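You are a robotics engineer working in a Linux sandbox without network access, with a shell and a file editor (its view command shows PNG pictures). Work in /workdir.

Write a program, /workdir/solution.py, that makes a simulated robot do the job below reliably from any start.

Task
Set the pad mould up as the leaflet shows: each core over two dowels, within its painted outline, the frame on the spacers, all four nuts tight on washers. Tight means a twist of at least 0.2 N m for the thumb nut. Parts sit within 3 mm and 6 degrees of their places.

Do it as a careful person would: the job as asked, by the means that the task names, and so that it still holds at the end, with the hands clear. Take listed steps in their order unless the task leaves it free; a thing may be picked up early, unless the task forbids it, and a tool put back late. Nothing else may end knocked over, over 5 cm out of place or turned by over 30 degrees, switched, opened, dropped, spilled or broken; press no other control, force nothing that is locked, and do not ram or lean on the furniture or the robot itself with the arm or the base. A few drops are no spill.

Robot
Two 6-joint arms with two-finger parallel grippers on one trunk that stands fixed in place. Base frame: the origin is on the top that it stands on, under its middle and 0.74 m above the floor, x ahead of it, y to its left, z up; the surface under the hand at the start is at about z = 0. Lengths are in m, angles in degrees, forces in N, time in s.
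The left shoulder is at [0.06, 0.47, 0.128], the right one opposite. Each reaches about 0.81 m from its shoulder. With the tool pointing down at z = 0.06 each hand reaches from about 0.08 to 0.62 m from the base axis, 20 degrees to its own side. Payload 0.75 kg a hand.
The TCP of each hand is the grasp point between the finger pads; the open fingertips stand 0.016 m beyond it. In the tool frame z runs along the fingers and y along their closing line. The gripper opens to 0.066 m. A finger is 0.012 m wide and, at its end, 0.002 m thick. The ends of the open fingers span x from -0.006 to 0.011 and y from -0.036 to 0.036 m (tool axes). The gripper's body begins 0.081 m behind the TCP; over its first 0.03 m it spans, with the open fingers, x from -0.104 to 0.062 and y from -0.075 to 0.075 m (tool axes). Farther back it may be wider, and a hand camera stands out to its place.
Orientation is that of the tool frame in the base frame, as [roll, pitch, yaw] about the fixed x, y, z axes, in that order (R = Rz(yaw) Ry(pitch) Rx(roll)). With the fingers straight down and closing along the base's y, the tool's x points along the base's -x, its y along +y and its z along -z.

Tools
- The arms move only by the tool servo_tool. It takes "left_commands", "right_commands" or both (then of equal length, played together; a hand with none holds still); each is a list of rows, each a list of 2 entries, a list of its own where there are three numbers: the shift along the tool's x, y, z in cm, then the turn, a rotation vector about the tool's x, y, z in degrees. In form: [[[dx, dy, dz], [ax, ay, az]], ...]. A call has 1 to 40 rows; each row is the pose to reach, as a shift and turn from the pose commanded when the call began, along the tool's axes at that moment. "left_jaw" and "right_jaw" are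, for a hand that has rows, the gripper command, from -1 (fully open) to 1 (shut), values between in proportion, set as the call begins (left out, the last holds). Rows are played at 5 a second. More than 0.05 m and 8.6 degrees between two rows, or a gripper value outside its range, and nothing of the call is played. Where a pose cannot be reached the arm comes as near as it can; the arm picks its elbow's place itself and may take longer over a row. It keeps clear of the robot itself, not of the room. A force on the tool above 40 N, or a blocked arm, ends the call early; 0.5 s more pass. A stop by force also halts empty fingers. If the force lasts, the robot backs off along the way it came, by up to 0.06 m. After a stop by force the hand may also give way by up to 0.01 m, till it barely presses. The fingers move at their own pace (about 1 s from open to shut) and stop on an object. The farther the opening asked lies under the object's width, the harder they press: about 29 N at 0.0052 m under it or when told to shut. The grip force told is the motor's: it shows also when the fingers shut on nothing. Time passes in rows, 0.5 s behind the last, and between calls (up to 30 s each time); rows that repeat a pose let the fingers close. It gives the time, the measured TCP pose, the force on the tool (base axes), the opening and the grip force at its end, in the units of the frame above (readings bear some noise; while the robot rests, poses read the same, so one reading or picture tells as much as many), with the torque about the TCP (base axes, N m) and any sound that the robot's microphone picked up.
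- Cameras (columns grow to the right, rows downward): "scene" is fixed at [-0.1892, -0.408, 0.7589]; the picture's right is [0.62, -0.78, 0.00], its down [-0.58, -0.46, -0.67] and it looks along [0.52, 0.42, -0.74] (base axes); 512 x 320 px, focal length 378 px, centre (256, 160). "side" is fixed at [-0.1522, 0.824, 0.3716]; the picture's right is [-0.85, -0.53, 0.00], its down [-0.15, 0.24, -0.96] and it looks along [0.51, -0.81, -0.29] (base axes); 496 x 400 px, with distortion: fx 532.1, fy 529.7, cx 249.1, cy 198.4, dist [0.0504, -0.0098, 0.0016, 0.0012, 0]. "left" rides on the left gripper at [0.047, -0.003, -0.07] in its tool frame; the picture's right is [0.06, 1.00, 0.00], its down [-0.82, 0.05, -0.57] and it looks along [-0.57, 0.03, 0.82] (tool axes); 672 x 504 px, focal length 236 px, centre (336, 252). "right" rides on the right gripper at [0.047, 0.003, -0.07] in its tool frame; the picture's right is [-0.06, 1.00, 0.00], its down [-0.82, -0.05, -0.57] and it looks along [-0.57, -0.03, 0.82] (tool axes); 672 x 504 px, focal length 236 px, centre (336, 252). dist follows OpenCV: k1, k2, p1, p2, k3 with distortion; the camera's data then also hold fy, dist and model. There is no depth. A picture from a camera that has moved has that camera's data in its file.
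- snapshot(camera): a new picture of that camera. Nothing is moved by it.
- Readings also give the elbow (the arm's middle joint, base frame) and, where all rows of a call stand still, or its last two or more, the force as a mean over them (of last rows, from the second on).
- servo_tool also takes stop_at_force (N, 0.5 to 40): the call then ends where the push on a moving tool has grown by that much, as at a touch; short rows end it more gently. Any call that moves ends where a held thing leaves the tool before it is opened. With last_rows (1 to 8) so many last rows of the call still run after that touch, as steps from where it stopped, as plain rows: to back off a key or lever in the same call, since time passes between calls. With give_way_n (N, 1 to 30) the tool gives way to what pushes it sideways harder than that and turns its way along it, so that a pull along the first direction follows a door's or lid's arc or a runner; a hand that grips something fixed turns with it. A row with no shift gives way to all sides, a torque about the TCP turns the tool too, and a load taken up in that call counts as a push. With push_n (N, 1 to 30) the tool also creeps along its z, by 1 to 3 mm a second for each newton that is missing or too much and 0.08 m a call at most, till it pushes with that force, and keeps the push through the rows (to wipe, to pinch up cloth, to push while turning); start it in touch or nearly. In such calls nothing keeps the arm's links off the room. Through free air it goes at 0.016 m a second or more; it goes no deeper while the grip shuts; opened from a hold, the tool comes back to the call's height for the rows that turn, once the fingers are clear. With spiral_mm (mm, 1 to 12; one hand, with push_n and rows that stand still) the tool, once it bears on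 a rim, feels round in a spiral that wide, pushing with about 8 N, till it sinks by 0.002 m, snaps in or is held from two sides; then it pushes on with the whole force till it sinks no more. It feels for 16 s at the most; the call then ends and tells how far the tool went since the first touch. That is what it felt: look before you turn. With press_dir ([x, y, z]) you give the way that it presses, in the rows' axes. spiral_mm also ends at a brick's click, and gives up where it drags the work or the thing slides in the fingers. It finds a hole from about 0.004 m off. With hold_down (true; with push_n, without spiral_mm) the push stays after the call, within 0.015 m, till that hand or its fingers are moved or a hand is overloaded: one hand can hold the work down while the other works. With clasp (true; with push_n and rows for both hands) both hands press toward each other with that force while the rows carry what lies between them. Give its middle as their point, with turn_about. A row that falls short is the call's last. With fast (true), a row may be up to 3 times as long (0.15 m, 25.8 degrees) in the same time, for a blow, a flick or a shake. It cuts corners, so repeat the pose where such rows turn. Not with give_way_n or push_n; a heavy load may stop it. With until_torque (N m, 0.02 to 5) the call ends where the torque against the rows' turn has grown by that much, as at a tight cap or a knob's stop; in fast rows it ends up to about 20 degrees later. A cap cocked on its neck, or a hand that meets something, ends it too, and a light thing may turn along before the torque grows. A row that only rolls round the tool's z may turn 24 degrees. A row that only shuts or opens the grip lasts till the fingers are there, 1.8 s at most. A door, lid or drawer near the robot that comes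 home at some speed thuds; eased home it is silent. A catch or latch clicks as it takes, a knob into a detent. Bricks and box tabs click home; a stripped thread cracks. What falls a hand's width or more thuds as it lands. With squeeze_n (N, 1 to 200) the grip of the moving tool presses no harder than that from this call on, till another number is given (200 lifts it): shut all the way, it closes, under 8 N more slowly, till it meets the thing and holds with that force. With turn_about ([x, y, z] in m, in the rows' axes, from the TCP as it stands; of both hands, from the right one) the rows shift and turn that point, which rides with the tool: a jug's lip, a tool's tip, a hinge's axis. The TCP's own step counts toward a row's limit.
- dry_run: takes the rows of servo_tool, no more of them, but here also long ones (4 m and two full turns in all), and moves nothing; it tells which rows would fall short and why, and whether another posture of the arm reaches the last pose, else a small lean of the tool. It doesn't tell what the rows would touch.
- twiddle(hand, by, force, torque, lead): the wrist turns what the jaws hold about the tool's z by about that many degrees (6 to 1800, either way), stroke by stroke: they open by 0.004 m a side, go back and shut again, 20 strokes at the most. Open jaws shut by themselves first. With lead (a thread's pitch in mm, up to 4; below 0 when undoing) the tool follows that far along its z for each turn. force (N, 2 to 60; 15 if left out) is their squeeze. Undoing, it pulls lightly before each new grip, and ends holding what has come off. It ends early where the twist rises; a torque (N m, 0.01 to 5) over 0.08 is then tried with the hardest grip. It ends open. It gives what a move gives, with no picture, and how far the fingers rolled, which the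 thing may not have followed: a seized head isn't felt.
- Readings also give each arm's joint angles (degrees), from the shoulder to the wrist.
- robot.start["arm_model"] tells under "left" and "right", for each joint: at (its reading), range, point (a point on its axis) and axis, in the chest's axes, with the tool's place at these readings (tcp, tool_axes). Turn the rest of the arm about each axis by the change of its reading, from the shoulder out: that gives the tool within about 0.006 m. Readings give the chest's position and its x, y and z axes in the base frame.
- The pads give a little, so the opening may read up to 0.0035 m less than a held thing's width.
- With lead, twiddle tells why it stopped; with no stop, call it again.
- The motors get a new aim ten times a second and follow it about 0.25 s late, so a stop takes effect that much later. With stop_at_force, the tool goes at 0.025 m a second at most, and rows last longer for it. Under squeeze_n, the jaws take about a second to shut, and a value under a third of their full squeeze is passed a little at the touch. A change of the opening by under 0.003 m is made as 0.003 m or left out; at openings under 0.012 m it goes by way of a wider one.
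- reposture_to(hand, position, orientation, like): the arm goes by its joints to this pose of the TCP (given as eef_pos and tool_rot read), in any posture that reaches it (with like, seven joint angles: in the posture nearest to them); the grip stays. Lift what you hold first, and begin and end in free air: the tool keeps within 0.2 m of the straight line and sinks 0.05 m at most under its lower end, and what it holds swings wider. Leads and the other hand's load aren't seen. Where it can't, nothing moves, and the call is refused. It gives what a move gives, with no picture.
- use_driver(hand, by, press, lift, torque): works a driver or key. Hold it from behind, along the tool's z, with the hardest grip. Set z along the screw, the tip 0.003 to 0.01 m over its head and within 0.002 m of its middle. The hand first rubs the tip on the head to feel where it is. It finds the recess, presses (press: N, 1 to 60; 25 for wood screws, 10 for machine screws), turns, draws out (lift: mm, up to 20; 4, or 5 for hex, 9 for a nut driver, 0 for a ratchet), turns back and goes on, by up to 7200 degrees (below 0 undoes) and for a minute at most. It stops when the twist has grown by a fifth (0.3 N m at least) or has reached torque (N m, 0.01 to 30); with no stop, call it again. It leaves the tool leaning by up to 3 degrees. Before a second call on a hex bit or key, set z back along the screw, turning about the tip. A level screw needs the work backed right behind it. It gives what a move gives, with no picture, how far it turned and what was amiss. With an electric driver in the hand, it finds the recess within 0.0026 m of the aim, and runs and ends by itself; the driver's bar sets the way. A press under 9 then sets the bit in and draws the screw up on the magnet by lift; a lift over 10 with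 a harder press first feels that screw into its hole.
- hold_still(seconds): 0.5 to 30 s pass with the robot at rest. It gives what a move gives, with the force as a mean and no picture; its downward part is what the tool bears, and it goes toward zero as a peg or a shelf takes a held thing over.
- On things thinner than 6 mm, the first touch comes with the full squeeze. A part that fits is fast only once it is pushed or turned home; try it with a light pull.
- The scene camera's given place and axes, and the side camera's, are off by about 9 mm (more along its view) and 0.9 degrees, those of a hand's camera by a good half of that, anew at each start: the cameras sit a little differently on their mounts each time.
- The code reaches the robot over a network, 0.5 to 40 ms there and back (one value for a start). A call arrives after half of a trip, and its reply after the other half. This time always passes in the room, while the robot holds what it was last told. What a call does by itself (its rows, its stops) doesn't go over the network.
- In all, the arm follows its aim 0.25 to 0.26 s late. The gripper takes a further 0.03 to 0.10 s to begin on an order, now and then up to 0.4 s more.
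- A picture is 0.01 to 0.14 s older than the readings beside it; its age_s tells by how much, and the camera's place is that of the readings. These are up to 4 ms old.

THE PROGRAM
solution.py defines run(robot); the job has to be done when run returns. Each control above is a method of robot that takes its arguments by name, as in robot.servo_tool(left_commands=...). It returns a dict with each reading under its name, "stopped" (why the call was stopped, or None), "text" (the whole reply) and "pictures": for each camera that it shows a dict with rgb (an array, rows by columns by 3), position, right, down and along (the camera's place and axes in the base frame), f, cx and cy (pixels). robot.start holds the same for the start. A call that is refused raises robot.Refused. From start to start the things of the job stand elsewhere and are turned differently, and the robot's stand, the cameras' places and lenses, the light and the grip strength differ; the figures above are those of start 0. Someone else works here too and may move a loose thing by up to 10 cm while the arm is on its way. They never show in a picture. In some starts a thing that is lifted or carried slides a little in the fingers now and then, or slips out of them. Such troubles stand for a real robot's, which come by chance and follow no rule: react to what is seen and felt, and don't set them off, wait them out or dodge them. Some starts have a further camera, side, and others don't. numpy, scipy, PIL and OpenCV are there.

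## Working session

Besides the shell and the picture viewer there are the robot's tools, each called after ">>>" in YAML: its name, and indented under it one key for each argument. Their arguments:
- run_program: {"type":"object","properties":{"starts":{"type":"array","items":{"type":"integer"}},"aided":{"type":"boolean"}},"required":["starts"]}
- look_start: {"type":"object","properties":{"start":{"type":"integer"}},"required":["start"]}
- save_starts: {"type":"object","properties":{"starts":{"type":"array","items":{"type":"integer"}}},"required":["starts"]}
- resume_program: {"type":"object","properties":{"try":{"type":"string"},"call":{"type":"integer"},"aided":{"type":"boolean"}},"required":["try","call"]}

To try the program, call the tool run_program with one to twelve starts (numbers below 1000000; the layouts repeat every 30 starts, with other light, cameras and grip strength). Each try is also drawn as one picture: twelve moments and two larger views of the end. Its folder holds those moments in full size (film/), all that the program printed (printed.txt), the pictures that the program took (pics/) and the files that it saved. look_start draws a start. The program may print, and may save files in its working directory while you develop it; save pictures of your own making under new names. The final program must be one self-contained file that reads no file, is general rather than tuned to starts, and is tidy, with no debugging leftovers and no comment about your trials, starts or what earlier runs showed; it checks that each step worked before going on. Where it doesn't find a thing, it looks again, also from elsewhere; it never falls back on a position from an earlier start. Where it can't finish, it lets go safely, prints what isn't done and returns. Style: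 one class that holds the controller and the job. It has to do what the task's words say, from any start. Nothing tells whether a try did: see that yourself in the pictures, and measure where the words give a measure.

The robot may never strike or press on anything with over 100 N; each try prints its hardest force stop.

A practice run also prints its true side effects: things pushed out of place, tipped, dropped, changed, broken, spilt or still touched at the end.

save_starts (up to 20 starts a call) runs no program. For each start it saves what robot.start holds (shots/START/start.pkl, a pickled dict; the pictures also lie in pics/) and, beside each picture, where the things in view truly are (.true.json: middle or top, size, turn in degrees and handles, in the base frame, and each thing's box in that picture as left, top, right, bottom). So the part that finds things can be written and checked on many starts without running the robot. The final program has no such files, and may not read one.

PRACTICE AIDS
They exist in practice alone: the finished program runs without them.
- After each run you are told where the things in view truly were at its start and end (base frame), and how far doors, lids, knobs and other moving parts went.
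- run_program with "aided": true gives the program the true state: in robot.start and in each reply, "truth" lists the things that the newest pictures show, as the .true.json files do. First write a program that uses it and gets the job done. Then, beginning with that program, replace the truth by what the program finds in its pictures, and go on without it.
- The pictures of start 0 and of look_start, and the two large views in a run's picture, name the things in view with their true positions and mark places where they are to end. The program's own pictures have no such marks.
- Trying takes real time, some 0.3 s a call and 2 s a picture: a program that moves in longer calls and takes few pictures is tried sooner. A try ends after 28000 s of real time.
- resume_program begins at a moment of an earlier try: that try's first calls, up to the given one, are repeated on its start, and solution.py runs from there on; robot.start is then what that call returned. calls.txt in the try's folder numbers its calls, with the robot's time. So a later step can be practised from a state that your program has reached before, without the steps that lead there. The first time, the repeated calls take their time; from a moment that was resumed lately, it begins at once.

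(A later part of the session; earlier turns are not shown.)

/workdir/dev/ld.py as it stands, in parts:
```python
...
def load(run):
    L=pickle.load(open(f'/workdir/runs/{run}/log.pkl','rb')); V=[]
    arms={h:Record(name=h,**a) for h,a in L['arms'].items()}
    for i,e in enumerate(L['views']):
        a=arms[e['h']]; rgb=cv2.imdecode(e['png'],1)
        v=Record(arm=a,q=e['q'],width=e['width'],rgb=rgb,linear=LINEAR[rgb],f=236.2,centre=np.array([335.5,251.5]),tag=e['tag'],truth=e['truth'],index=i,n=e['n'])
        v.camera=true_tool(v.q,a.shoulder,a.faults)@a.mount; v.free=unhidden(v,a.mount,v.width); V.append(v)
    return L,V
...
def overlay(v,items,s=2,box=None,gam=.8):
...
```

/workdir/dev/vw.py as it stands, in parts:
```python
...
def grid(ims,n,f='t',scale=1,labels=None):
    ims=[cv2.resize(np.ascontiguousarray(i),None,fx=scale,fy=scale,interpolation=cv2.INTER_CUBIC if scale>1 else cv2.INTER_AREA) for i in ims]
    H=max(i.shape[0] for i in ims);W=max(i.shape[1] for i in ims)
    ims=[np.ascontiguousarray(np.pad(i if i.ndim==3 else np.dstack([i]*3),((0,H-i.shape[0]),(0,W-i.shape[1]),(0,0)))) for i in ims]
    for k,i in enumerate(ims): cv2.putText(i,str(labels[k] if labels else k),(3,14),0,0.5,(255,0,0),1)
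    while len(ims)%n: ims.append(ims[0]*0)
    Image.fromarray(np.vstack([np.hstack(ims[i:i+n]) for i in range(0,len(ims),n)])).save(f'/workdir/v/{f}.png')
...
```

>>> run_program:
  starts: [0,1,3,4,5,6,7,8]
  aided: true

```text
start 0: the program ran to its end; ended at 2489 s after 1425 calls; force stops 0; side effects: none; picture: runs/027_start0/film.png
truly, at the start (base frame, m): mould base middle [0.347, 0.07, 0.029], turned -15.0 degrees; left pad core middle [0.27, 0.271, 0.026], turned -7.0 degrees; right pad core middle [0.263, 0.403, 0.026], turned -132.0 degrees; clamp frame middle [0.403, 0.362, 0.032], turned -88.0 degrees; dowel pin middle [0.489, -0.063, 0.014], turned 48.0 degrees; spacer sleeve middle [0.39, -0.062, 0.01], turned 51.0 degrees; thick washer middle [0.323, -0.099, 0.018], turned 90.0 degrees; dowel pin middle [0.467, -0.25, 0.022], turned 172.0 degrees; spacer sleeve middle [0.372, -0.17, 0.014], turned -11.0 degrees; thick washer middle [0.323, -0.153, 0.018], turned 90.0 degrees; dowel pin middle [0.328, -0.312, 0.005], turned 0.0 degrees; spacer sleeve middle [0.508, -0.209, 0.008], turned 104.0 degrees; thick washer middle [0.323, -0.207, 0.018], turned 90.0 degrees; dowel pin middle [0.497, -0.136, 0.014], turned 52.0 degrees; spacer sleeve middle [0.415, -0.243, 0.014], turned 110.0 degrees; thick washer middle [0.323, -0.261, 0.018], turned 90.0 degrees
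truly, at the end (base frame, m): mould base middle [0.345, 0.071, 0.029], turned -15.0 degrees; left pad core middle [0.299, 0.084, 0.038], turned -14.0 degrees; right pad core middle [0.391, 0.059, 0.038], turned -14.0 degrees; clamp frame middle [0.345, 0.071, 0.055], turned -15.0 degrees; dowel pin middle [0.384, 0.042, 0.021], turned -145.0 degrees; thick washer middle [0.457, 0.093, 0.04], turned 158.0 degrees; spacer sleeve middle [0.234, 0.049, 0.026], turned 100.0 degrees; thick washer middle [0.234, 0.049, 0.04], turned 66.0 degrees; dowel pin middle [0.328, -0.312, 0.005], turned 0.0 degrees; thick washer middle [0.431, -0.004, 0.04], turned 64.0 degrees; dowel pin middle [0.297, 0.065, 0.021], turned 144.0 degrees; spacer sleeve middle [0.431, -0.004, 0.026], turned 144.0 degrees; thick washer middle [0.26, 0.146, 0.04], turned 111.0 degrees; thumb nut middle [0.234, 0.049, 0.05], turned 154.0 degrees; thumb nut middle [0.457, 0.093, 0.05], turned -9.0 degrees; thumb nut middle [0.431, -0.004, 0.05], turned -38.0 degrees
Trying again: the dowel isn't where it was.
Trying again: the dowel isn't where it was.
Trying again: the dowel isn't where it was.
Trying again: the dowel isn't where it was.
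Trying again: the fingers missed the dowel.
Trying again: the dowel isn't where it was.
Trying again: the fingers missed the dowel.
Trying again: the dowel isn't in its place.
Trying again: the left pad core isn't where it was.
Trying again: the right pad core isn't where it was.
Trying again: the washer can't be put in as it is held.
Trying again: the washer can't be put in as it is held.
1130 servo_tool STOPPED stopped in row 3 (left hand): the held thing left the tool; the commanded p
calls 1425 sim 2488.6 real 2160 in calls 1835

start 1: the program ran to its end; ended at 2358 s after 1299 calls; force stops 0; side effects: none; picture: runs/027_start1/film.png
truly, at the start (base frame, m): mould base middle [0.343, 0.107, 0.029], turned -97.0 degrees; left pad core middle [0.269, 0.327, 0.026], turned -180.0 degrees; right pad core middle [0.229, 0.494, 0.026], turned -100.0 degrees; clamp frame middle [0.484, 0.443, 0.032], turned -15.0 degrees; dowel pin middle [0.206, -0.11, 0.005], turned -69.0 degrees; spacer sleeve middle [0.361, -0.053, 0.008], turned -179.0 degrees; thick washer middle [0.323, -0.099, 0.018], turned 90.0 degrees; dowel pin middle [0.258, -0.107, 0.022], turned 61.0 degrees; spacer sleeve middle [0.483, -0.2, 0.014], turned -65.0 degrees; thick washer middle [0.323, -0.153, 0.018], turned 90.0 degrees; dowel pin middle [0.445, -0.182, 0.022], turned -166.0 degrees; spacer sleeve middle [0.481, -0.138, 0.014], turned -100.0 degrees; thick washer middle [0.323, -0.207, 0.018], turned 90.0 degrees; dowel pin middle [0.425, -0.248, 0.022], turned 162.0 degrees; spacer sleeve middle [0.44, -0.221, 0.014], turned -7.0 degrees; thick washer middle [0.323, -0.261, 0.018], turned 90.0 degrees
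truly, at the end (base frame, m): mould base middle [0.342, 0.107, 0.029], turned -97.0 degrees; left pad core middle [0.347, 0.155, 0.038], turned -97.0 degrees; right pad core middle [0.336, 0.059, 0.038], turned -96.0 degrees; clamp frame middle [0.342, 0.108, 0.055], turned -97.0 degrees; dowel pin middle [0.319, 0.064, 0.021], turned 6.0 degrees; spacer sleeve middle [0.404, 0.201, 0.026], turned 167.0 degrees; thick washer middle [0.305, 0.214, 0.04], turned -136.0 degrees; dowel pin middle [0.371, 0.15, 0.021], turned -177.0 degrees; spacer sleeve middle [0.38, -0.001, 0.026], turned -125.0 degrees; thick washer middle [0.379, -0.001, 0.04], turned -18.0 degrees; dowel pin middle [0.329, 0.154, 0.021], turned -97.0 degrees; spacer sleeve middle [0.305, 0.213, 0.026], turned 90.0 degrees; thick washer middle [0.404, 0.202, 0.04], turned -111.0 degrees; dowel pin middle [0.361, 0.057, 0.021], turned 40.0 degrees; spacer sleeve middle [0.28, 0.012, 0.026], turned 118.0 degrees; thick washer middle [0.28, 0.012, 0.04], turned -128.0 degrees
Trying again: the dowel isn't where it was.
Trying again: the left pad core isn't where it was.
Trying again: the washer can't be put in as it is held.
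Trying again: the washer can't be put in as it is held.
calls 1299 sim 2357.9 real 2115 in calls 1812

start 3: the program ran to its end; ended at 583 s after 385 calls; force stops 0; side effects: none; picture: runs/027_start3/film.png
truly, at the start (base frame, m): mould base middle [0.277, 0.097, 0.029], turned -40.0 degrees; left pad core middle [0.202, 0.317, 0.026], turned -32.0 degrees; right pad core middle [0.221, 0.454, 0.026], turned 0.0 degrees; clamp frame middle [0.359, 0.386, 0.032], turned -90.0 degrees; dowel pin middle [0.191, -0.056, 0.005], turned 178.0 degrees; spacer sleeve middle [0.33, -0.083, 0.014], turned 80.0 degrees; thick washer middle [0.273, -0.099, 0.018], turned 90.0 degrees; dowel pin middle [0.376, -0.23, 0.022], turned 168.0 degrees; spacer sleeve middle [0.366, -0.299, 0.006], turned -69.0 degrees; thick washer middle [0.273, -0.153, 0.018], turned 90.0 degrees; dowel pin middle [0.32, -0.194, 0.022], turned 104.0 degrees; spacer sleeve middle [0.318, -0.156, 0.014], turned 54.0 degrees; thick washer middle [0.273, -0.207, 0.018], turned 90.0 degrees; dowel pin middle [0.436, -0.18, 0.022], turned -87.0 degrees; spacer sleeve middle [0.427, -0.262, 0.014], turned 7.0 degrees; thick washer middle [0.273, -0.261, 0.018], turned 90.0 degrees
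truly, at the end (base frame, m): mould base middle [0.277, 0.097, 0.029], turned -40.0 degrees; left pad core middle [0.24, 0.128, 0.038], turned -39.0 degrees; right pad core middle [0.221, 0.454, 0.026], turned 0.0 degrees; clamp frame middle [0.359, 0.386, 0.032], turned -90.0 degrees; dowel pin middle [0.3, 0.054, 0.021], turned 5.0 degrees; spacer sleeve middle [0.33, -0.083, 0.014], turned 80.0 degrees; thick washer middle [0.273, -0.099, 0.018], turned 90.0 degrees; dowel pin middle [0.231, 0.112, 0.021], turned -132.0 degrees; spacer sleeve middle [0.366, -0.299, 0.006], turned -69.0 degrees; thick washer middle [0.273, -0.153, 0.018], turned 90.0 degrees; dowel pin middle [0.328, 0.085, 0.021], turned 102.0 degrees; spacer sleeve middle [0.318, -0.156, 0.014], turned 54.0 degrees; thick washer middle [0.273, -0.207, 0.018], turned 90.0 degrees; dowel pin middle [0.256, 0.146, 0.021], turned -53.0 degrees; spacer sleeve middle [0.427, -0.262, 0.014], turned 7.0 degrees; thick washer middle [0.273, -0.261, 0.018], turned 90.0 degrees
rees)
Trying again: the left arm stopped: out of reach.
322 left hand out of reach, approached as far as the arm can: row 1 (row 1: the arm would meet the robot's body; short by 0.004 m and 1.0 degrees)
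Trying again: the left arm stopped: out of reach.
330 left hand out of reach, approached as far as the arm can: row 2 (row 2: the arm would meet the robot's body; short by 0.005 m and 0.0 degrees)
Trying again: the left arm stopped: out of reach.
339 left hand out of reach, approached as far as the arm can: row 2 (row 2: the arm would meet the robot's body; short by 0.006 m and 0.0 degrees)
Trying again: the left arm stopped: out of reach.
346 left hand out of reach, approached as far as the arm can: row 1 (row 1: the arm would meet the robot's body; short by 0.004 m and 0.0 degrees)
Trying again: the left arm stopped: out of reach.
355 left hand out of reach, approached as far as the arm can: row 1 (row 1: the arm would meet the robot's body; short by 0.003 m and 0.0 degrees)
Trying again: the left arm stopped: out of reach.
367 left hand out of reach, approached as far as the arm can: row 2 (row 2: the arm would meet the robot's body; short by 0.007 m and 0.0 degrees)
Trying again: the left arm stopped: out of reach.
371 left hand out of reach, approached as far as the arm can: row 38 (row 38: the arm would meet the robot's body; short by 0.004 m and 1.0 degrees)
Trying again: the left arm stopped: out of reach.
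373 left hand out of reach, approached as far as the arm can: row 5 (row 5: the arm would meet the robot's body; short by 0.006 m and 1.0 degrees)
Trying again: the left arm stopped: out of reach.
375 left hand out of reach, approached as far as the arm can: row 5 (row 5: the arm would meet the robot's body; short by 0.005 m and 0.0 degrees)
Trying again: the left arm stopped: out of reach.
377 left hand out of reach, approached as far as the arm can: row 5 (row 5: the arm would meet the robot's body; short by 0.005 m and 1.0 degrees)
Trying again: the left arm stopped: out of reach.
379 left hand out of reach, approached as far as the arm can: row 5 (row 5: the arm would meet the robot's body; short by 0.005 m and 1.0 degrees)
Trying again: the left arm stopped: out of reach.
383 left hand out of reach, approached as far as the arm can: row 5 (row 5: the arm would meet the robot's body; short by 0.003 m and 0.0 degrees)
Trying again: the left arm stopped: out of reach.
a right pad core couldn't be put in
calls 384 sim 583.4 real 539 in calls 307

start 4: the program ran to its end; ended at 2321 s after 1323 calls; force stops 0; side effects: none; picture: runs/027_start4/film.png
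truly, at the start (base frame, m): mould base middle [0.297, 0.099, 0.029], turned -74.0 degrees; left pad core middle [0.219, 0.327, 0.026], turned -180.0 degrees; right pad core middle [0.24, 0.468, 0.026], turned 179.0 degrees; clamp frame middle [0.357, 0.395, 0.032], turned -90.0 degrees; dowel pin middle [0.394, -0.273, 0.022], turned 93.0 degrees; spacer sleeve middle [0.391, -0.061, 0.008], turned 1.0 degrees; thick washer middle [0.273, -0.099, 0.018], turned 90.0 degrees; dowel pin middle [0.229, -0.074, 0.022], turned 46.0 degrees; spacer sleeve middle [0.337, -0.153, 0.014], turned 90.0 degrees; thick washer middle [0.273, -0.153, 0.018], turned 90.0 degrees; dowel pin middle [0.371, -0.246, 0.022], turned -49.0 degrees; spacer sleeve middle [0.314, -0.236, 0.014], turned -30.0 degrees; thick washer middle [0.273, -0.207, 0.018], turned 90.0 degrees; dowel pin middle [0.352, -0.297, 0.014], turned 58.0 degrees; spacer sleeve middle [0.424, -0.285, 0.014], turned -143.0 degrees; thick washer middle [0.273, -0.261, 0.018], turned 90.0 degrees
truly, at the end (base frame, m): mould base middle [0.297, 0.1, 0.029], turned -74.0 degrees; left pad core middle [0.283, 0.147, 0.038], turned -75.0 degrees; right pad core middle [0.309, 0.054, 0.038], turned -75.0 degrees; clamp frame middle [0.296, 0.1, 0.055], turned -75.0 degrees; dowel pin middle [0.291, 0.051, 0.021], turned 13.0 degrees; spacer sleeve middle [0.317, 0.211, 0.026], turned 158.0 degrees; thick washer middle [0.221, 0.185, 0.04], turned -37.0 degrees; dowel pin middle [0.307, 0.151, 0.021], turned -161.0 degrees; spacer sleeve middle [0.372, 0.014, 0.026], turned -46.0 degrees; thick washer middle [0.275, -0.012, 0.04], turned -38.0 degrees; dowel pin middle [0.332, 0.061, 0.021], turned 5.0 degrees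; spacer sleeve middle [0.221, 0.184, 0.026], turned 143.0 degrees; thick washer middle [0.372, 0.014, 0.04], turned 52.0 degrees; dowel pin middle [0.267, 0.138, 0.021], turned 92.0 degrees; spacer sleeve middle [0.275, -0.013, 0.026], turned -151.0 degrees; thick washer middle [0.318, 0.211, 0.04], turned 81.0 degrees
Trying again: the washer can't be put in as it is held.
Trying again: the washer can't be put in as it is held.
Trying again: the washer sticks on its way down.
calls 1323 sim 2321.0 real 2005 in calls 1747

start 5: the program ran to its end; ended at 726 s after 507 calls; force stops 0; side effects: mould frame is still touched; picture: runs/027_start5/film.png
truly, at the start (base frame, m): mould base middle [0.244, 0.013, 0.029], turned 167.0 degrees; left pad core middle [0.276, 0.219, 0.026], turned -178.0 degrees; right pad core middle [0.245, 0.381, 0.026], turned -107.0 degrees; clamp frame middle [0.411, 0.292, 0.032], turned -88.0 degrees; dowel pin middle [0.427, -0.362, 0.022], turned -101.0 degrees; spacer sleeve middle [0.387, -0.199, 0.014], turned 90.0 degrees; thick washer middle [0.323, -0.199, 0.018], turned 90.0 degrees; dowel pin middle [0.465, -0.289, 0.022], turned -149.0 degrees; spacer sleeve middle [0.39, -0.287, 0.014], turned 90.0 degrees; thick washer middle [0.323, -0.253, 0.018], turned 90.0 degrees; dowel pin middle [0.499, -0.171, 0.014], turned 27.0 degrees; spacer sleeve middle [0.475, -0.204, 0.014], turned -171.0 degrees; thick washer middle [0.323, -0.307, 0.018], turned 90.0 degrees; dowel pin middle [0.467, -0.332, 0.022], turned -144.0 degrees; spacer sleeve middle [0.486, -0.243, 0.014], turned -93.0 degrees; thick washer middle [0.323, -0.361, 0.018], turned 90.0 degrees
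truly, at the end (base frame, m): mould base middle [0.244, 0.013, 0.029], turned 167.0 degrees; left pad core middle [0.291, 0.002, 0.038], turned 167.0 degrees; right pad core middle [0.197, 0.024, 0.038], turned 166.0 degrees; clamp frame middle [0.367, 0.409, 0.151], turned -90.0 degrees; dowel pin middle [0.285, -0.021, 0.021], turned -116.0 degrees; spacer sleeve middle [0.134, -0.013, 0.026], turned 38.0 degrees; thick washer middle [0.323, -0.199, 0.018], turned 90.0 degrees; dowel pin middle [0.205, 0.04, 0.021], turned -64.0 degrees; spacer sleeve middle [0.355, 0.039, 0.026], turned 115.0 degrees; thick washer middle [0.323, -0.253, 0.018], turned 90.0 degrees; dowel pin middle [0.193, 0.0, 0.021], turned 154.0 degrees; spacer sleeve middle [0.332, -0.058, 0.026], turned -171.0 degrees; thick washer middle [0.323, -0.307, 0.018], turned 90.0 degrees; dowel pin middle [0.292, 0.02, 0.021], turned -75.0 degrees; spacer sleeve middle [0.156, 0.084, 0.026], turned 11.0 degrees; thick washer middle [0.323, -0.361, 0.018], turned 90.0 degrees
Trying again: the spacer can't be put in as it is held.
Trying again: the spacer can't be put in as it is held.
Trying again: the mould isn't seen where it was.
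Trying again: the mould isn't seen where it was.
Trying again: there is no room to set the clamp frame down.
Trying again: there is no room to set the clamp frame down.
Trying again: there is no room to set the clamp frame down.
Trying again: there is no room to set the clamp frame down.
Trying again: there is no room to set the clamp frame down.
Trying again: there is no room to set the clamp frame down.
Trying again: there is no room to set the clamp frame down.
Trying again: there is no room to set the clamp frame down.
Trying again: there is no room to set the clamp frame down.
Trying again: there is no room to set the clamp frame down.
Trying again: there is no room to set the clamp frame down.
Trying again: there is no room to set the clamp frame down.
Trying again: there is no room to set the clamp frame down.
Trying again: there is no room to set the clamp frame down.
a clamp frame couldn't be put in
calls 507 sim 725.7 real 690 in calls 428

start 6: the program ran to its end; ended at 2321 s after 1306 calls; force stops 0; side effects: none; picture: runs/027_start6/film.png
truly, at the start (base frame, m): mould base middle [0.369, 0.09, 0.029], turned 96.0 degrees; left pad core middle [0.241, 0.32, 0.026], turned 176.0 degrees; right pad core middle [0.238, 0.459, 0.026], turned 10.0 degrees; clamp frame middle [0.443, 0.422, 0.032], turned 168.0 degrees; dowel pin middle [0.418, -0.17, 0.022], turned -142.0 degrees; spacer sleeve middle [0.405, -0.085, 0.014], turned 2.0 degrees; thick washer middle [0.323, -0.099, 0.018], turned 90.0 degrees; dowel pin middle [0.477, -0.175, 0.022], turned -94.0 degrees; spacer sleeve middle [0.445, -0.289, 0.014], turned 171.0 degrees; thick washer middle [0.323, -0.153, 0.018], turned 90.0 degrees; dowel pin middle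 [0.478, -0.056, 0.005], turned 20.0 degrees; spacer sleeve middle [0.468, -0.105, 0.014], turned 172.0 degrees; thick washer middle [0.323, -0.207, 0.018], turned 90.0 degrees; dowel pin middle [0.355, -0.154, 0.022], turned -52.0 degrees; spacer sleeve middle [0.269, -0.083, 0.014], turned -34.0 degrees; thick washer middle [0.323, -0.261, 0.018], turned 90.0 degrees
truly, at the end (base frame, m): mould base middle [0.368, 0.09, 0.029], turned 96.0 degrees; left pad core middle [0.373, 0.041, 0.038], turned 96.0 degrees; right pad core middle [0.362, 0.138, 0.038], turned 96.0 degrees; clamp frame middle [0.368, 0.091, 0.055], turned 96.0 degrees; dowel pin middle [0.349, 0.04, 0.021], turned 97.0 degrees; spacer sleeve middle [0.307, 0.186, 0.026], turned 88.0 degrees; thick washer middle [0.429, -0.006, 0.04], turned 58.0 degrees; dowel pin middle [0.339, 0.134, 0.021], turned -23.0 degrees; spacer sleeve middle [0.406, 0.197, 0.026], turned -84.0 degrees; thick washer middle [0.308, 0.186, 0.04], turned -138.0 degrees; dowel pin middle [0.381, 0.136, 0.021], turned -47.0 degrees; spacer sleeve middle [0.33, -0.017, 0.026], turned 120.0 degrees; thick washer middle [0.329, -0.017, 0.04], turned -21.0 degrees; dowel pin middle [0.391, 0.047, 0.021], turned -18.0 degrees; spacer sleeve middle [0.429, -0.005, 0.026], turned -12.0 degrees; thick washer middle [0.407, 0.197, 0.04], turned -139.0 degrees
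calls 1306 sim 2321.1 real 2119 in calls 1837

start 7: the program ran to its end; ended at 475 s after 308 calls; force stops 0; side effects: none; picture: runs/027_start7/film.png
truly, at the start (base frame, m): mould base middle [0.234, 0.088, 0.029], turned -84.0 degrees; left pad core middle [0.204, 0.283, 0.026], turned 2.0 degrees; right pad core middle [0.221, 0.456, 0.026], turned -2.0 degrees; clamp frame middle [0.357, 0.385, 0.032], turned -92.0 degrees; dowel pin middle [0.456, -0.187, 0.005], turned -90.0 degrees; spacer sleeve middle [0.379, -0.028, 0.006], turned 44.0 degrees; thick washer middle [0.273, -0.099, 0.018], turned 90.0 degrees; dowel pin middle [0.302, -0.203, 0.022], turned -94.0 degrees; spacer sleeve middle [0.433, -0.267, 0.014], turned 142.0 degrees; thick washer middle [0.273, -0.153, 0.018], turned 90.0 degrees; dowel pin middle [0.436, -0.214, 0.022], turned -11.0 degrees; spacer sleeve middle [0.449, -0.154, 0.01], turned 97.0 degrees; thick washer middle [0.273, -0.207, 0.018], turned 90.0 degrees; dowel pin middle [0.424, -0.083, 0.022], turned 67.0 degrees; spacer sleeve middle [0.369, -0.177, 0.014], turned -11.0 degrees; thick washer middle [0.273, -0.261, 0.018], turned 90.0 degrees
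truly, at the end (base frame, m): mould base middle [0.234, 0.088, 0.029], turned -84.0 degrees; left pad core middle [0.228, 0.136, 0.038], turned -84.0 degrees; right pad core middle [0.221, 0.456, 0.026], turned -2.0 degrees; clamp frame middle [0.357, 0.385, 0.032], turned -92.0 degrees; dowel pin middle [0.22, 0.041, 0.021], turned 19.0 degrees; spacer sleeve middle [0.379, -0.028, 0.006], turned 44.0 degrees; thick washer middle [0.273, -0.099, 0.018], turned 90.0 degrees; dowel pin middle [0.263, 0.044, 0.021], turned -124.0 degrees; spacer sleeve middle [0.433, -0.267, 0.014], turned 142.0 degrees; thick washer middle [0.273, -0.153, 0.018], turned 90.0 degrees; dowel pin middle [0.253, 0.137, 0.021], turned 70.0 degrees; spacer sleeve middle [0.449, -0.154, 0.01], turned 97.0 degrees; thick washer middle [0.273, -0.207, 0.018], turned 90.0 degrees; dowel pin middle [0.211, 0.131, 0.021], turned 135.0 degrees; spacer sleeve middle [0.369, -0.177, 0.014], turned -11.0 degrees; thick washer middle [0.273, -0.261, 0.018], turned 90.0 degrees
s the arm can: row 5 (row 5: the arm would meet the robot's body; short by 0.005 m and 0.0 degrees)
Trying again: the left arm stopped: out of reach.
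267 left hand out of reach, approached as far as the arm can: row 5 (row 5: the arm would meet the robot's body; short by 0.004 m and 0.0 degrees)
Trying again: the left arm stopped: out of reach.
269 left hand out of reach, approached as far as the arm can: row 5 (row 5: the arm would meet the robot's body; short by 0.004 m and 0.0 degrees)
Trying again: the left arm stopped: out of reach.
271 left hand out of reach, approached as far as the arm can: row 5 (row 5: the arm would meet the robot's body; short by 0.005 m and 1.0 degrees)
Trying again: the left arm stopped: out of reach.
273 left hand out of reach, approached as far as the arm can: row 5 (row 5: the arm would meet the robot's body; short by 0.004 m and 0.0 degrees)
Trying again: the left arm stopped: out of reach.
278 left hand out of reach, approached as far as the arm can: row 2 (row 2: the arm would meet the robot's body; short by 0.004 m and 1.0 degrees)
Trying again: the left arm stopped: out of reach.
279 left hand out of reach, approached as far as the arm can: row 29 (row 29: the arm would meet the robot's body; short by 0.008 m and 1.0 degrees)
Trying again: the left arm stopped: out of reach.
284 left hand out of reach, approached as far as the arm can: row 1 (row 1: the arm would meet the robot's body; short by 0.004 m and 1.0 degrees)
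Trying again: the left arm stopped: out of reach.
289 left hand out of reach, approached as far as the arm can: row 2 (row 2: the arm would meet the robot's body; short by 0.004 m and 0.0 degrees)
Trying again: the left arm stopped: out of reach.
295 left hand out of reach, approached as far as the arm can: row 2 (row 2: the arm would meet the robot's body; short by 0.004 m and 2.0 degrees)
Trying again: the left arm stopped: out of reach.
300 left hand out of reach, approached as far as the arm can: row 1 (row 1: the arm would meet the robot's body; short by 0.005 m and 0.0 degrees)
Trying again: the left arm stopped: out of reach.
302 left hand out of reach, approached as far as the arm can: row 29 (row 29: the arm would meet the robot's body; short by 0.006 m and 0.0 degrees)
303 reposture_to STOPPED stopped (left hand): the arm was blocked (hand on the robot's body); the co
Trying again: the left arm stopped: out of reach.
a right pad core couldn't be put in
calls 303 sim 475.2 real 630 in calls 390

start 8: the program ran to its end; ended at 766 s after 499 calls; force stops 1, the hardest at 40 N; side effects: none; picture: runs/027_start8/film.png
truly, at the start (base frame, m): mould base middle [0.345, 0.101, 0.029], turned 20.0 degrees; left pad core middle [0.23, 0.291, 0.026], turned -73.0 degrees; right pad core middle [0.24, 0.431, 0.026], turned -116.0 degrees; clamp frame middle [0.41, 0.375, 0.032], turned -90.0 degrees; dowel pin middle [0.393, -0.197, 0.022], turned -150.0 degrees; spacer sleeve middle [0.409, -0.054, 0.008], turned 174.0 degrees; thick washer middle [0.323, -0.099, 0.018], turned 90.0 degrees; dowel pin middle [0.455, -0.177, 0.022], turned 78.0 degrees; spacer sleeve middle [0.435, -0.269, 0.014], turned 81.0 degrees; thick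 washer middle [0.323, -0.153, 0.018], turned 90.0 degrees; dowel pin middle [0.307, -0.06, 0.014], turned 110.0 degrees; spacer sleeve middle [0.372, -0.256, 0.014], turned -84.0 degrees; thick washer middle [0.323, -0.207, 0.018], turned 90.0 degrees; dowel pin middle [0.485, -0.14, 0.022], turned -111.0 degrees; spacer sleeve middle [0.508, -0.285, 0.008], turned -102.0 degrees; thick washer middle [0.323, -0.261, 0.018], turned 90.0 degrees
truly, at the end (base frame, m): mould base middle [0.345, 0.101, 0.029], turned 20.0 degrees; left pad core middle [0.23, 0.291, 0.026], turned -73.0 degrees; right pad core middle [0.24, 0.431, 0.026], turned -116.0 degrees; clamp frame middle [0.41, 0.375, 0.032], turned -90.0 degrees; dowel pin middle [0.309, 0.069, 0.021], turned 25.0 degrees; spacer sleeve middle [0.409, -0.054, 0.008], turned 174.0 degrees; thick washer middle [0.322, -0.101, 0.018], turned 90.0 degrees; dowel pin middle [0.326, -0.032, 0.041], turned 52.0 degrees; spacer sleeve middle [0.435, -0.269, 0.014], turned 82.0 degrees; thick washer middle [0.322, -0.155, 0.018], turned 90.0 degrees; dowel pin middle [0.293, 0.108, 0.021], turned 36.0 degrees; spacer sleeve middle [0.372, -0.257, 0.014], turned -83.0 degrees; thick washer middle [0.323, -0.209, 0.018], turned 90.0 degrees; dowel pin middle [0.326, -0.031, 0.014], turned -103.0 degrees; spacer sleeve middle [0.508, -0.285, 0.008], turned -102.0 degrees; thick washer middle [0.323, -0.262, 0.018], turned 90.0 degrees
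Trying again: the dowel isn't where it was.
236 servo_tool STOPPED stopped in row 1 (right hand): the force on the tool passed its limit at 40
Trying again: the dowel isn't where it was.
Trying again: the dowel isn't where it was.
Trying again: the dowel isn't where it was.
Trying again: the dowel isn't where it was.
Trying again: the dowel isn't where it was.
Trying again: the dowel isn't where it was.
Trying again: the dowel isn't where it was.
Trying again: the dowel isn't where it was.
Trying again: the dowel isn't where it was.
Trying again: the dowel isn't where it was.
Trying again: the dowel isn't where it was.
Trying again: the dowel isn't where it was.
Trying again: the dowel isn't where it was.
a dowel couldn't be put in
calls 499 sim 766.4 real 701 in calls 415
```

```bash
cd /workdir/runs && grep -v -E "  (sink|over|guide|mould|stroke|wrench)" 027_start0/notes.txt | cut -c1-150 | head -75
```

```text
104 STATE s0.pkl
104 PICK dowel left [360. -18.1 33.5] tilt 5 
107   relocate dowel 0.04 0.09 [0. 2.9 0. ]
107 TROUBLE the dowel isn't where it was
127 LOOKED dowel (np.float64(0.35997215788324033), np.float64(-0.01811022415246393), 0.12) 9 4 [[490.0, -62.0, 14.0], [497.0, -135.0, 14.0], [467.0, -
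127 PICK dowel right [489.7 -62.5 13.5] tilt 15 
129   relocate dowel 0.59 0.68 [ 1.4 0.2 -0.1]
135   at grasp [ 0.6 -0.5 0.4] width 8.6
136   in hand 0.64 [-0.2 -0.1 -0.  0.  0.7 -0. ] w 8.6
139   in hand 0.77 [ 0.  0. -0. -0.  0.5 0. ] w 8.6
161   seated dowel 0.66 [ 0.1 0. -0.2 -0.4 0.3 0. ]
161 STATE p0.pkl
161 PICK dowel right [ 497.2 -135.4  13.5] tilt 10 
163   relocate dowel 0.47 0.64 [ 1.6 -0. -0. ]
175   at grasp [-0.6 0.5 0.6] width 8.5
176   in hand 0.64 [-1.2 -0. -0.1 0.  0.8 -0. ] w 8.5
179   in hand 0.84 [ 0.1 0. -0.1 -0.  0.7 0. ] w 8.5
191   seated dowel 0.54 [-0.1 -0. -0. -0.6 -0.2 0. ]
191 STATE p1.pkl
191 PICK dowel right [ 466.9 -249.1  21.5] tilt 20 
193   relocate dowel 0.53 0.64 [ 1.6 0. -0. ]
198   at grasp [ 0.5 -0.4 0.4] width 8.5
199   in hand 0.56 [-0.1 -0.1 -0.  0.  0.3 -0. ] w 8.5
202   in hand 0.87 [ 0.2 -0. -0.1 0.  1.4 -0. ] w 8.6
218   seated dowel 0.65 [ 0.3 0. -0.3 -0.5 0.4 0. ]
218 STATE p2.pkl
218 PICK dowel left [393.  57.9 25. ] tilt 50 
221   relocate dowel 0.34 0.35 [ 1.7 3.9 -0. ]
221 TROUBLE the dowel isn't where it was
240 LOOKED dowel (np.float64(0.39297215788324047), np.float64(0.05788977584753627), 0.12) 9 1 [[306.0, 86.0, 25.0]]
240 PICK dowel left [306.  85.9 25. ] tilt 40 
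242   relocate dowel 0.16 0.20 [-0.2 -4.3 0. ]
242 TROUBLE the dowel isn't where it was
261 LOOKED dowel (np.float64(0.3059721578832405), np.float64(0.08588977584753643), 0.12) 9 1 [[365.0, 25.0, 25.0]]
261 PICK dowel left [365.  24.9 25. ] tilt 50 
263   relocate dowel 0.20 0.25 [-2.8 2.8 -0. ]
263 TROUBLE the dowel isn't where it was
283 LOOKED dowel (np.float64(0.36497215788324067), np.float64(0.024889775847536516), 0.12) 9 1 [[393.0, 61.0, 25.0]]
283 PICK dowel right [393.  60.9 25. ] tilt 40 
285   relocate dowel 0.27 0.32 [0.7 4.2 0. ]
293   at grasp [ 0.4 0.1 -0.2] width 0.0
293 TROUBLE the fingers missed the dowel
315 LOOKED dowel (np.float64(0.3937028959259142), np.float64(0.06513797061419126), 0.12) 9 1 [[311.0, 127.0, 25.0]]
315 PICK dowel left [310.7 127.1 25. ] tilt 45 
317   relocate dowel 0.20 0.20 [ 0.7 -1.5 -0. ]
317 TROUBLE the dowel isn't where it was
336 LOOKED dowel (np.float64(0.31070289592591427), np.float64(0.12713797061419146), 0.12) 9 1 [[391.0, 64.0, 25.0]]
336 PICK dowel right [390.7 64.1 25. ] tilt 40 
340   relocate dowel 0.27 0.30 [2.5 1.1 0. ]
350   at grasp [-0.8 -0.6 -0.2] width 0.0
350 TROUBLE the fingers missed the dowel
372 LOOKED dowel (np.float64(0.3932196222921118), np.float64(0.065221114338344), 0.12) 9 1 [[306.0, 86.0, 25.0]]
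372 PICK dowel left [306.2 86.2 25. ] tilt 45 
374   relocate dowel 0.30 0.38 [ 0.1 1.8 -0. ]
380   at grasp [ 0.8 -0.7 -0. ] width 7.0
381   in hand 0.11 [ 2.3 -0. -0.  0. -0. -0. ] w 7.0
384   in hand 0.10 [-0.8 -0. -0. -0. -0.2 0. ] w 6.8
399   seated dowel 0.15 [ 0.1 -0.1 0.9 0.2 -0.3 0. ]
401   seated dowel 0.23 [ 0.1 -0.3 0.2 0.3 0.3 -0. ]
403   seated dowel 0.24 [ 0.2 -0.3 0.5 0.5 0.3 0. ]
403 TROUBLE the dowel isn't in its place
422 LOOKED dowel (np.float64(0.387352311464345), np.float64(0.04096148025604777), 0.12) 9 1 [[378.0, 43.0, 25.0]]
422 PICK dowel left [378.4 43.  25. ] tilt 45 
424   relocate dowel 0.63 0.80 [-0.4 -0.3 0.1]
430   at grasp [-0.1 0.1 -0.4] width 8.4
431   in hand 0.68 [ 0.5 0.1 0. -0. -0.5 0. ] w 8.4
434   in hand 0.80 [-0.  0.  0.1 0.  0.3 0. ] w 8.4
449   seated dowel 0.58 [-0.1 0.2 -0.2 -0.2 -0.2 -0. ]
449 STATE p3.pkl
449 PICK left pad core left [278.5 280.  8. ] tilt 0 
451   relocate left pad core 0.06 0.17 [-2.5 -4.7 0.1]
451 TROUBLE the left pad core isn't where it was
470 LOOKED left pad core (np.float64(0.2785114220555367), np.float64(0.2800350554674976), 0.12) 9 1 [[273.0, 273.0, 8.0]]
470 PICK left pad core left [273.3 272.7  8. ] tilt 0 
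472   relocate left pad core 0.60 0.86 [-1.4 1.1 -1.4]
```

```bash
cd /workdir/runs && grep -v -E "  (guide|mould|stroke|wrench)" 027_start8/notes.txt | cut -c1-150 | sed -n '20,72p'
```

```text
170   seated dowel 0.63 [-0.1 -0.1 -0.3 0.2 0.3 -0. ]
170 STATE p1.pkl
170 PICK dowel right [ 481.4 -134.1  21.5] tilt 0 [320. -30.  13.5]
172   relocate dowel 0.62 0.71 [ 0.7 -0.6 -0. ]
178   at grasp [0.3 0.3 0.3] width 8.5
179   in hand 0.57 [0.2 0. 0.1 0. 0.8 0. ] w 8.5
182   in hand 0.76 [-0.1 0. -0.1 -0.  0.2 0. ] w 8.5
185   sink -1.0 [0.5 0.9 0.5] [1.0, 3.5, 8.0]
187 PICK dowel left [320.5 -29.  13.5] tilt 0 
190   relocate dowel 0.32 0.43 [-0.2 1.5 -0. ]
190 TROUBLE the dowel isn't where it was
210 LOOKED dowel (np.float64(0.3205186138517402), np.float64(-0.029034500062924212), 0.12) 9 2 [[452.0, -172.0, 22.0], [263.0, 90.0, 25.0]]
210 PICK dowel right [ 451.8 -171.9  21.5] tilt 0 [320. -30.  13.5]
212   relocate dowel 0.70 0.81 [ 1. -0.4 -0. ]
223   at grasp [ 0.7 -0.9 0.6] width 8.5
224   in hand 0.69 [ 0.4 -0.1 0. -0.  1.4 0. ] w 8.5
227   in hand 0.66 [-0.2 0.1 -0.1 -0. -0.6 -0. ] w 8.5
235   sink -1.0 [1.5 2.6 7.3] [1.2, 1.3, 32.5]
240 PICK dowel left [321.6 -27.2 13.5] tilt 0 
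243   relocate dowel 0.22 0.32 [-0.7 -0.3 -0. ]
243 TROUBLE the dowel isn't where it was
263 LOOKED dowel (np.float64(0.3216476047722941), np.float64(-0.027165924079352227), 0.12) 9 1 [[263.0, 90.0, 25.0]]
263 PICK dowel left [262.5 90.  25. ] tilt 35 
266   relocate dowel 0.26 0.30 [ 4.7 0.1 -0. ]
266 TROUBLE the dowel isn't where it was
285 LOOKED dowel (np.float64(0.26251861385174025), np.float64(0.08996549993707603), 0.12) 9 1 [[381.0, 114.0, 34.0]]
285 PICK dowel left [381. 113.7 33.5] tilt 0 
287   relocate dowel 0.30 0.33 [ 0.4 -1.7 -0. ]
287 TROUBLE the dowel isn't where it was
306 LOOKED dowel (np.float64(0.3809982062338624), np.float64(0.1136585553962395), 0.12) 9 2 [[381.0, 79.0, 25.0], [382.0, 124.0, 25.0]]
306 PICK dowel left [382. 123.7 25. ] tilt 0 [240.  60.  24.9]
308   relocate dowel 0.34 0.44 [ 1.8 -4.  0. ]
308 TROUBLE the dowel isn't where it was
327 LOOKED dowel (np.float64(0.3819982062338625), np.float64(0.12365855539623964), 0.12) 9 1 [[381.0, 79.0, 25.0]]
327 PICK dowel left [381.  78.7 25. ] tilt 0 [350.  50.  24.9]
329   relocate dowel 0.20 0.23 [ 2.  3.7 -0. ]
329 TROUBLE the dowel isn't where it was
348 LOOKED dowel (np.float64(0.3809982062338625), np.float64(0.0786585553962396), 0.12) 9 1 [[323.0, -34.0, 13.0]]
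348 PICK dowel left [322.8 -33.8 13.5] tilt 5 
350   relocate dowel 0.19 0.28 [3.1 0.3 0. ]
350 TROUBLE the dowel isn't where it was
370 LOOKED dowel (np.float64(0.3228134565626486), np.float64(-0.03379536221982553), 0.12) 9 2 [[265.0, 80.0, 25.0], [293.0, 85.0, 25.0]]
370 PICK dowel right [292.8 85.2 25. ] tilt 50 
372   relocate dowel 0.24 0.33 [-1.1 0.9 0. ]
372 TROUBLE the dowel isn't where it was
392 LOOKED dowel (np.float64(0.2928134565626487), np.float64(0.0852046377801747), 0.12) 9 2 [[265.0, 80.0, 25.0], [377.0, 133.0, 34.0]]
392 PICK dowel left [377.1 133.2 33.5] tilt 0 
394   relocate dowel 0.20 0.24 [-0.1 1.8 -0. ]
394 TROUBLE the dowel isn't where it was
413 LOOKED dowel (np.float64(0.3771279496120502), np.float64(0.13321466401681123), 0.12) 9 1 [[265.0, 80.0, 25.0]]
413 PICK dowel left [264.8 80.2 25. ] tilt 35 [390.  70.  33.5]
415   relocate dowel 0.25 0.28 [-2.5 1.9 -0. ]
415 TROUBLE the dowel isn't where it was
```

```bash
cd /workdir/dev && cat > q13.py <<'E'
from ld import *
def crops(run,ns,s=4,r=42,k=-1):
    L,V=load(run); ims=[];lab=[]
    for v,e in zip(V,L['views']):
        if v.n in ns and 'items' in e:
            T,P=e['items'][k]
            for it in ([],e['items'][-2:]):
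                ims.append(overlay(v,it,s,(T[:3,3],r))); lab.append('%d n%d'%(v.index,v.n))
    return ims,lab
if __name__=='__main__':
    a,b=crops('027_start8',(172,190,243),3,50); c,d=crops('027_start0',(107,221,374),3,50)
    grid(a+c,4,'t',labels=b+d)
E
python q13.py; grep -E "PICK|TROUBLE|relocate|LOOKED" ../runs/027_start1/notes.txt | cut -c1-140 | head -24
```

```text
104 PICK dowel left [ 261.5 -108.  21.5] tilt 15 
107   relocate dowel 0.53 0.67 [-0.2 0.6 -0.1]
138 PICK dowel right [ 447.1 -184.9  21.5] tilt 0 [330.  0.  33.5]
141   relocate dowel 0.45 0.52 [ 0.7 -0.8 -0. ]
163 PICK dowel left [330.4  0.4 33.5] tilt 0 
166   relocate dowel 0.46 0.56 [-0.3 -0.6 -0. ]
191 PICK dowel right [ 427.4 -250.7  21.5] tilt 10 
195   relocate dowel 0.45 0.54 [-0.2 -0.8 -0. ]
224 PICK dowel right [ 210. -110.2  5. ] tilt 40 [330.  0.  33.5]
227   relocate dowel 0.38 0.47 [-0.4 -1.9 0. ]
227 TROUBLE the dowel isn't where it was
246 LOOKED dowel (np.float64(0.21), np.float64(-0.11022086830530053), 0.12) 9 1 [[210.0, -110.0, 5.0]]
246 PICK dowel right [ 210. -110.2  5. ] tilt 40 [330.  0.  33.5]
248   relocate dowel 0.38 0.48 [-0.3 -1.8 0. ]
268 PICK dowel left [330.1 -0.5 33.5] tilt 0 
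271   relocate dowel 0.50 0.62 [-0.  1.2 -0. ]
293 PICK left pad core left [277.4 328.2  8. ] tilt 0 
295   relocate left pad core 0.19 0.42 [-0.9 0.1 -0.2]
295 TROUBLE the left pad core isn't where it was
314 LOOKED left pad core (np.float64(0.27742668903650053), np.float64(0.32818004243604515), 0.12) 9 1 [[275.0, 325.0, 8.0]]
314 PICK left pad core left [275.3 325.  8. ] tilt 0 
316   relocate left pad core 0.25 0.50 [ 0.4 -0.5 -0.8]
336 PICK right pad core left [237.7 495.8  8. ] tilt 5 
338   relocate right pad core 0.27 0.45 [-1.1 -1.5 0.1]
```

View /workdir/v/t.png

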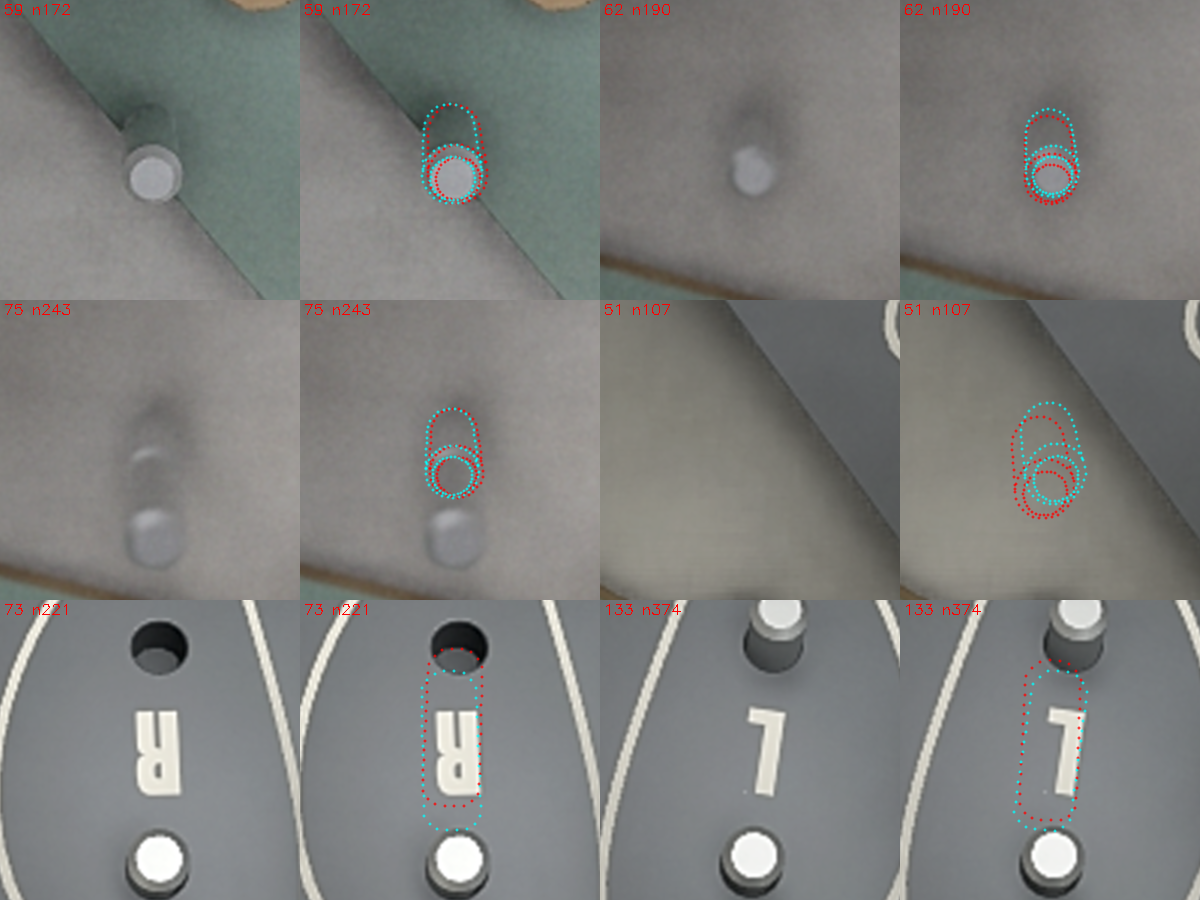

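```bash
cd /workdir/runs && for s in 3 7; do grep -E "PICK|TROUBLE|relocate|grasp" 027_start$s/notes.txt | cut -c1-110 | grep -A7 -m1 "right pad"; done; grep -v -E "  (stroke|wrench)" 027_start5/notes.txt | cut -c1-130 | grep -A16 -m1 "PICK clamp"; grep -B6 -A8 -m1 "can't be put" 027_start5/notes.txt | cut -c1-130;  for s in 0 1 4; do grep -B4 -A2 -m1 "can't be put" 027_start$s/notes.txt | cut -c1-130; done; grep -B5 -A8 -m1 "sticks" 027_start4/notes.txt | cut -c1-130
```

```text
277 PICK right pad core left [226.4 454.4  8. ] tilt 35 
279   relocate right pad core 0.73 0.84 [-1.3 -0.2 -1.4]
285 TROUBLE the left arm stopped: out of reach
287 PICK right pad core left [225.1 454.2  6.6] tilt 35 
289   relocate right pad core 0.67 0.79 [ 0.5 -0.3 -0.7]
298 TROUBLE the left arm stopped: out of reach
300 PICK right pad core left [225.6 453.8  6. ] tilt 35 
302   relocate right pad core 0.70 0.85 [-0.7 0.5 0.8]
256 PICK right pad core left [225.5 456.  8. ] tilt 40 [370. 70.  0.]
258 TROUBLE the left arm stopped: out of reach
258 PICK right pad core left [225.5 456.  8. ] tilt 40 [370. 70.  0.]
260 TROUBLE the left arm stopped: out of reach
260 PICK right pad core left [225.5 456.  8. ] tilt 40 [370. 70.  0.]
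262 TROUBLE the left arm stopped: out of reach
262 PICK right pad core left [225.5 456.  8. ] tilt 40 [370. 70.  0.]
264 TROUBLE the left arm stopped: out of reach
467 PICK clamp frame left [410.5 291.3 14. ] tilt 0 
470   relocate clamp frame 0.78 0.91 [-0.2 -0.2 -1.1]
480   at grasp [ 0.4 -0.5 1.1] width 11.6
481   in hand 0.74 [0.2 0. 0.4 0. 0.2 0.2] w 11.6
484   in hand 0.71 [ 0.1 0.  0.  0.1 -0.1 -0.1] w 11.6
484   mould 24 1.00 [-0.7 0.2 1. ]
484 TROUBLE the mould isn't seen where it was
494 MOULD [-0.1 1. -0.5]
497   in hand 0.73 [-0. -0.  0. -0.1 0. -0.1] w 11.6
497   mould 17 1.00 [ 0.1 -0.  0.4]
497 TROUBLE the mould isn't seen where it was
507 MOULD [-0.3 -0.3 -0.5]
507 TROUBLE there is no room to set the clamp frame down
507 TROUBLE there is no room to set the clamp frame down
507 TROUBLE there is no room to set the clamp frame down
507 TROUBLE there is no room to set the clamp frame down
507 TROUBLE there is no room to set the clamp frame down
322   seated spacer 0.68 [ 0.  0.3 0.3 0.5 -0.2 0. ]
322 STATE p6.pkl
322 PICK spacer right [ 384.7 -200.6  14. ] tilt 15 
324   relocate spacer 0.48 0.61 [-0.3 -0.3 0.1]
337   at grasp [ 1.3 -0.5 2. ] width 16.2
338   in hand 0.50 [-0.2 0. -0.3 -0.  2.1 -0. ] w 16.2
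339 TROUBLE the spacer can't be put in as it is held
339 TROUBLE the spacer can't be put in as it is held
341   in hand 0.74 [ 0.1 -0. -0.2 0.  0.4 0. ] w 16.2
345   sink -1.0 [-0.2 0.8 -0.1] [-1.7, -4.3, 4.1]
347 PICK spacer left [ 249.7 -129.1  6. ] tilt 20 
350   relocate spacer 0.47 0.58 [-0.8 -0.3 0.1]
357   at grasp [ 0.1 -0.3 -0.4] width 15.1
358   in hand 0.50 [-0.9 0. -0.2 -0. -0.4 0. ] w 15.1
361   in hand 0.53 [ 0.1 0. -0.1 -0. -0.1 0. ] w 15.1
712 PICK washer right [ 323.9 -151.5  18. ] tilt 5 
716   relocate washer 0.78 0.81 [ 0.2 -0.3 0. ]
721   at grasp [-0.9 0.2 -0.3] width 21.1
722   in hand 0.84 [ 0.4 -0. -0.2 0. -0.3 -0. ] w 21.1
723 TROUBLE the washer can't be put in as it is held
723 TROUBLE the washer can't be put in as it is held
725   in hand 0.69 [-0.2 -0. -0.  0.  0.3 -0. ] w 21.0
547 PICK washer left [ 326.5 -101.3  18. ] tilt 15 
549   relocate washer 0.71 0.83 [-0.2 1.2 -0.1]
562   at grasp [ 0.6 0.1 -0.9] width 20.5
563   in hand 0.86 [ 0.3 -0.  0.1 -0.  1.2 0. ] w 20.5
564 TROUBLE the washer can't be put in as it is held
564 TROUBLE the washer can't be put in as it is held
566   slide? 0.86 0.59 0.61 [ 0.1 0.  0. -0.  0.1 0. ] [ 0.6 -0. -0.9 -0.  1.5 0. ]
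495 PICK washer left [ 273.1 -100.7  18. ] tilt 10 
497   relocate washer 0.67 0.72 [0.4 0.6 0. ]
510   at grasp [-0.9 0. -3.9] width 20.4
511   in hand 0.84 [ 0.2 -0.  0.1 -0.  0.9 0. ] w 20.4
512 TROUBLE the washer can't be put in as it is held
512 TROUBLE the washer can't be put in as it is held
542 LOOKED washer (np.float64(0.22000000000000003), np.float64(-0.019999999999999685), 0.12) 9 4 [[273.0, -155.0, 18.0], [271.0, -
654   sink 15.4 [-0.2 0.5 21.8] [2.9, 7.6, 11.5]
660   over [0.8 1.4 0. ] [ 0.2 1. -2.5]
661   sink 15.4 [ 0.9 0.9 14.9] [0.4, -0.7, 6.2]
662   sink 3.9 [ 0.4 0.2 13.8] [-1.6, -2.6, 16.1]
663   sink 3.9 [ 0.3 0. 12.7] [0.6, 0.6, 18.8]
663 TROUBLE the washer sticks on its way down
666   slide? 0.68 0.33 0.86 [ 0.1 0. -0.  0. -0.2 -0. ] [ -1.8  0.1 -0.2  0. -24.6 -0. ]
666   in hand 0.86 [ -1.8  0.1 -0.2  0. -24.6 -0. ] w 20.4
668   in hand 0.95 [ 0. 0. 0. 0. 0. -0.] w 20.4
668   mould 130 0.92 [ 0.  0.4 -1.2]
668   guide 0 0.00 [-0. 0. -0.]
677   over [0. 0. 0.] [ 0.  0.4 -0.2]
678   sink 15.4 [ 0.9 -1.7 11.7] [0.8, 3.0, 3.4]
679   sink 4.0 [-0.8 1.3 4.2] [-0.4, 0.2, 3.0]
```

```bash
cd /workdir/dev && cat > q14.py <<'E'
from ld import *
ims=[];lab=[]
for run,ns in (('027_start0',(451,472)),('027_start1',(295,338)),('027_start5',range(470,507))):
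    L,V=load(run); c=0
    for v,e in zip(V,L['views']):
        if v.n in ns and 'items' in e and c<2:
            ims.append(overlay(v,e['items'][-2:],1)); lab.append('%s n%d'%(run,v.n)); c+=1
grid(ims,2,'t',labels=lab)
E
python q14.py
```

```text
(no output)
```

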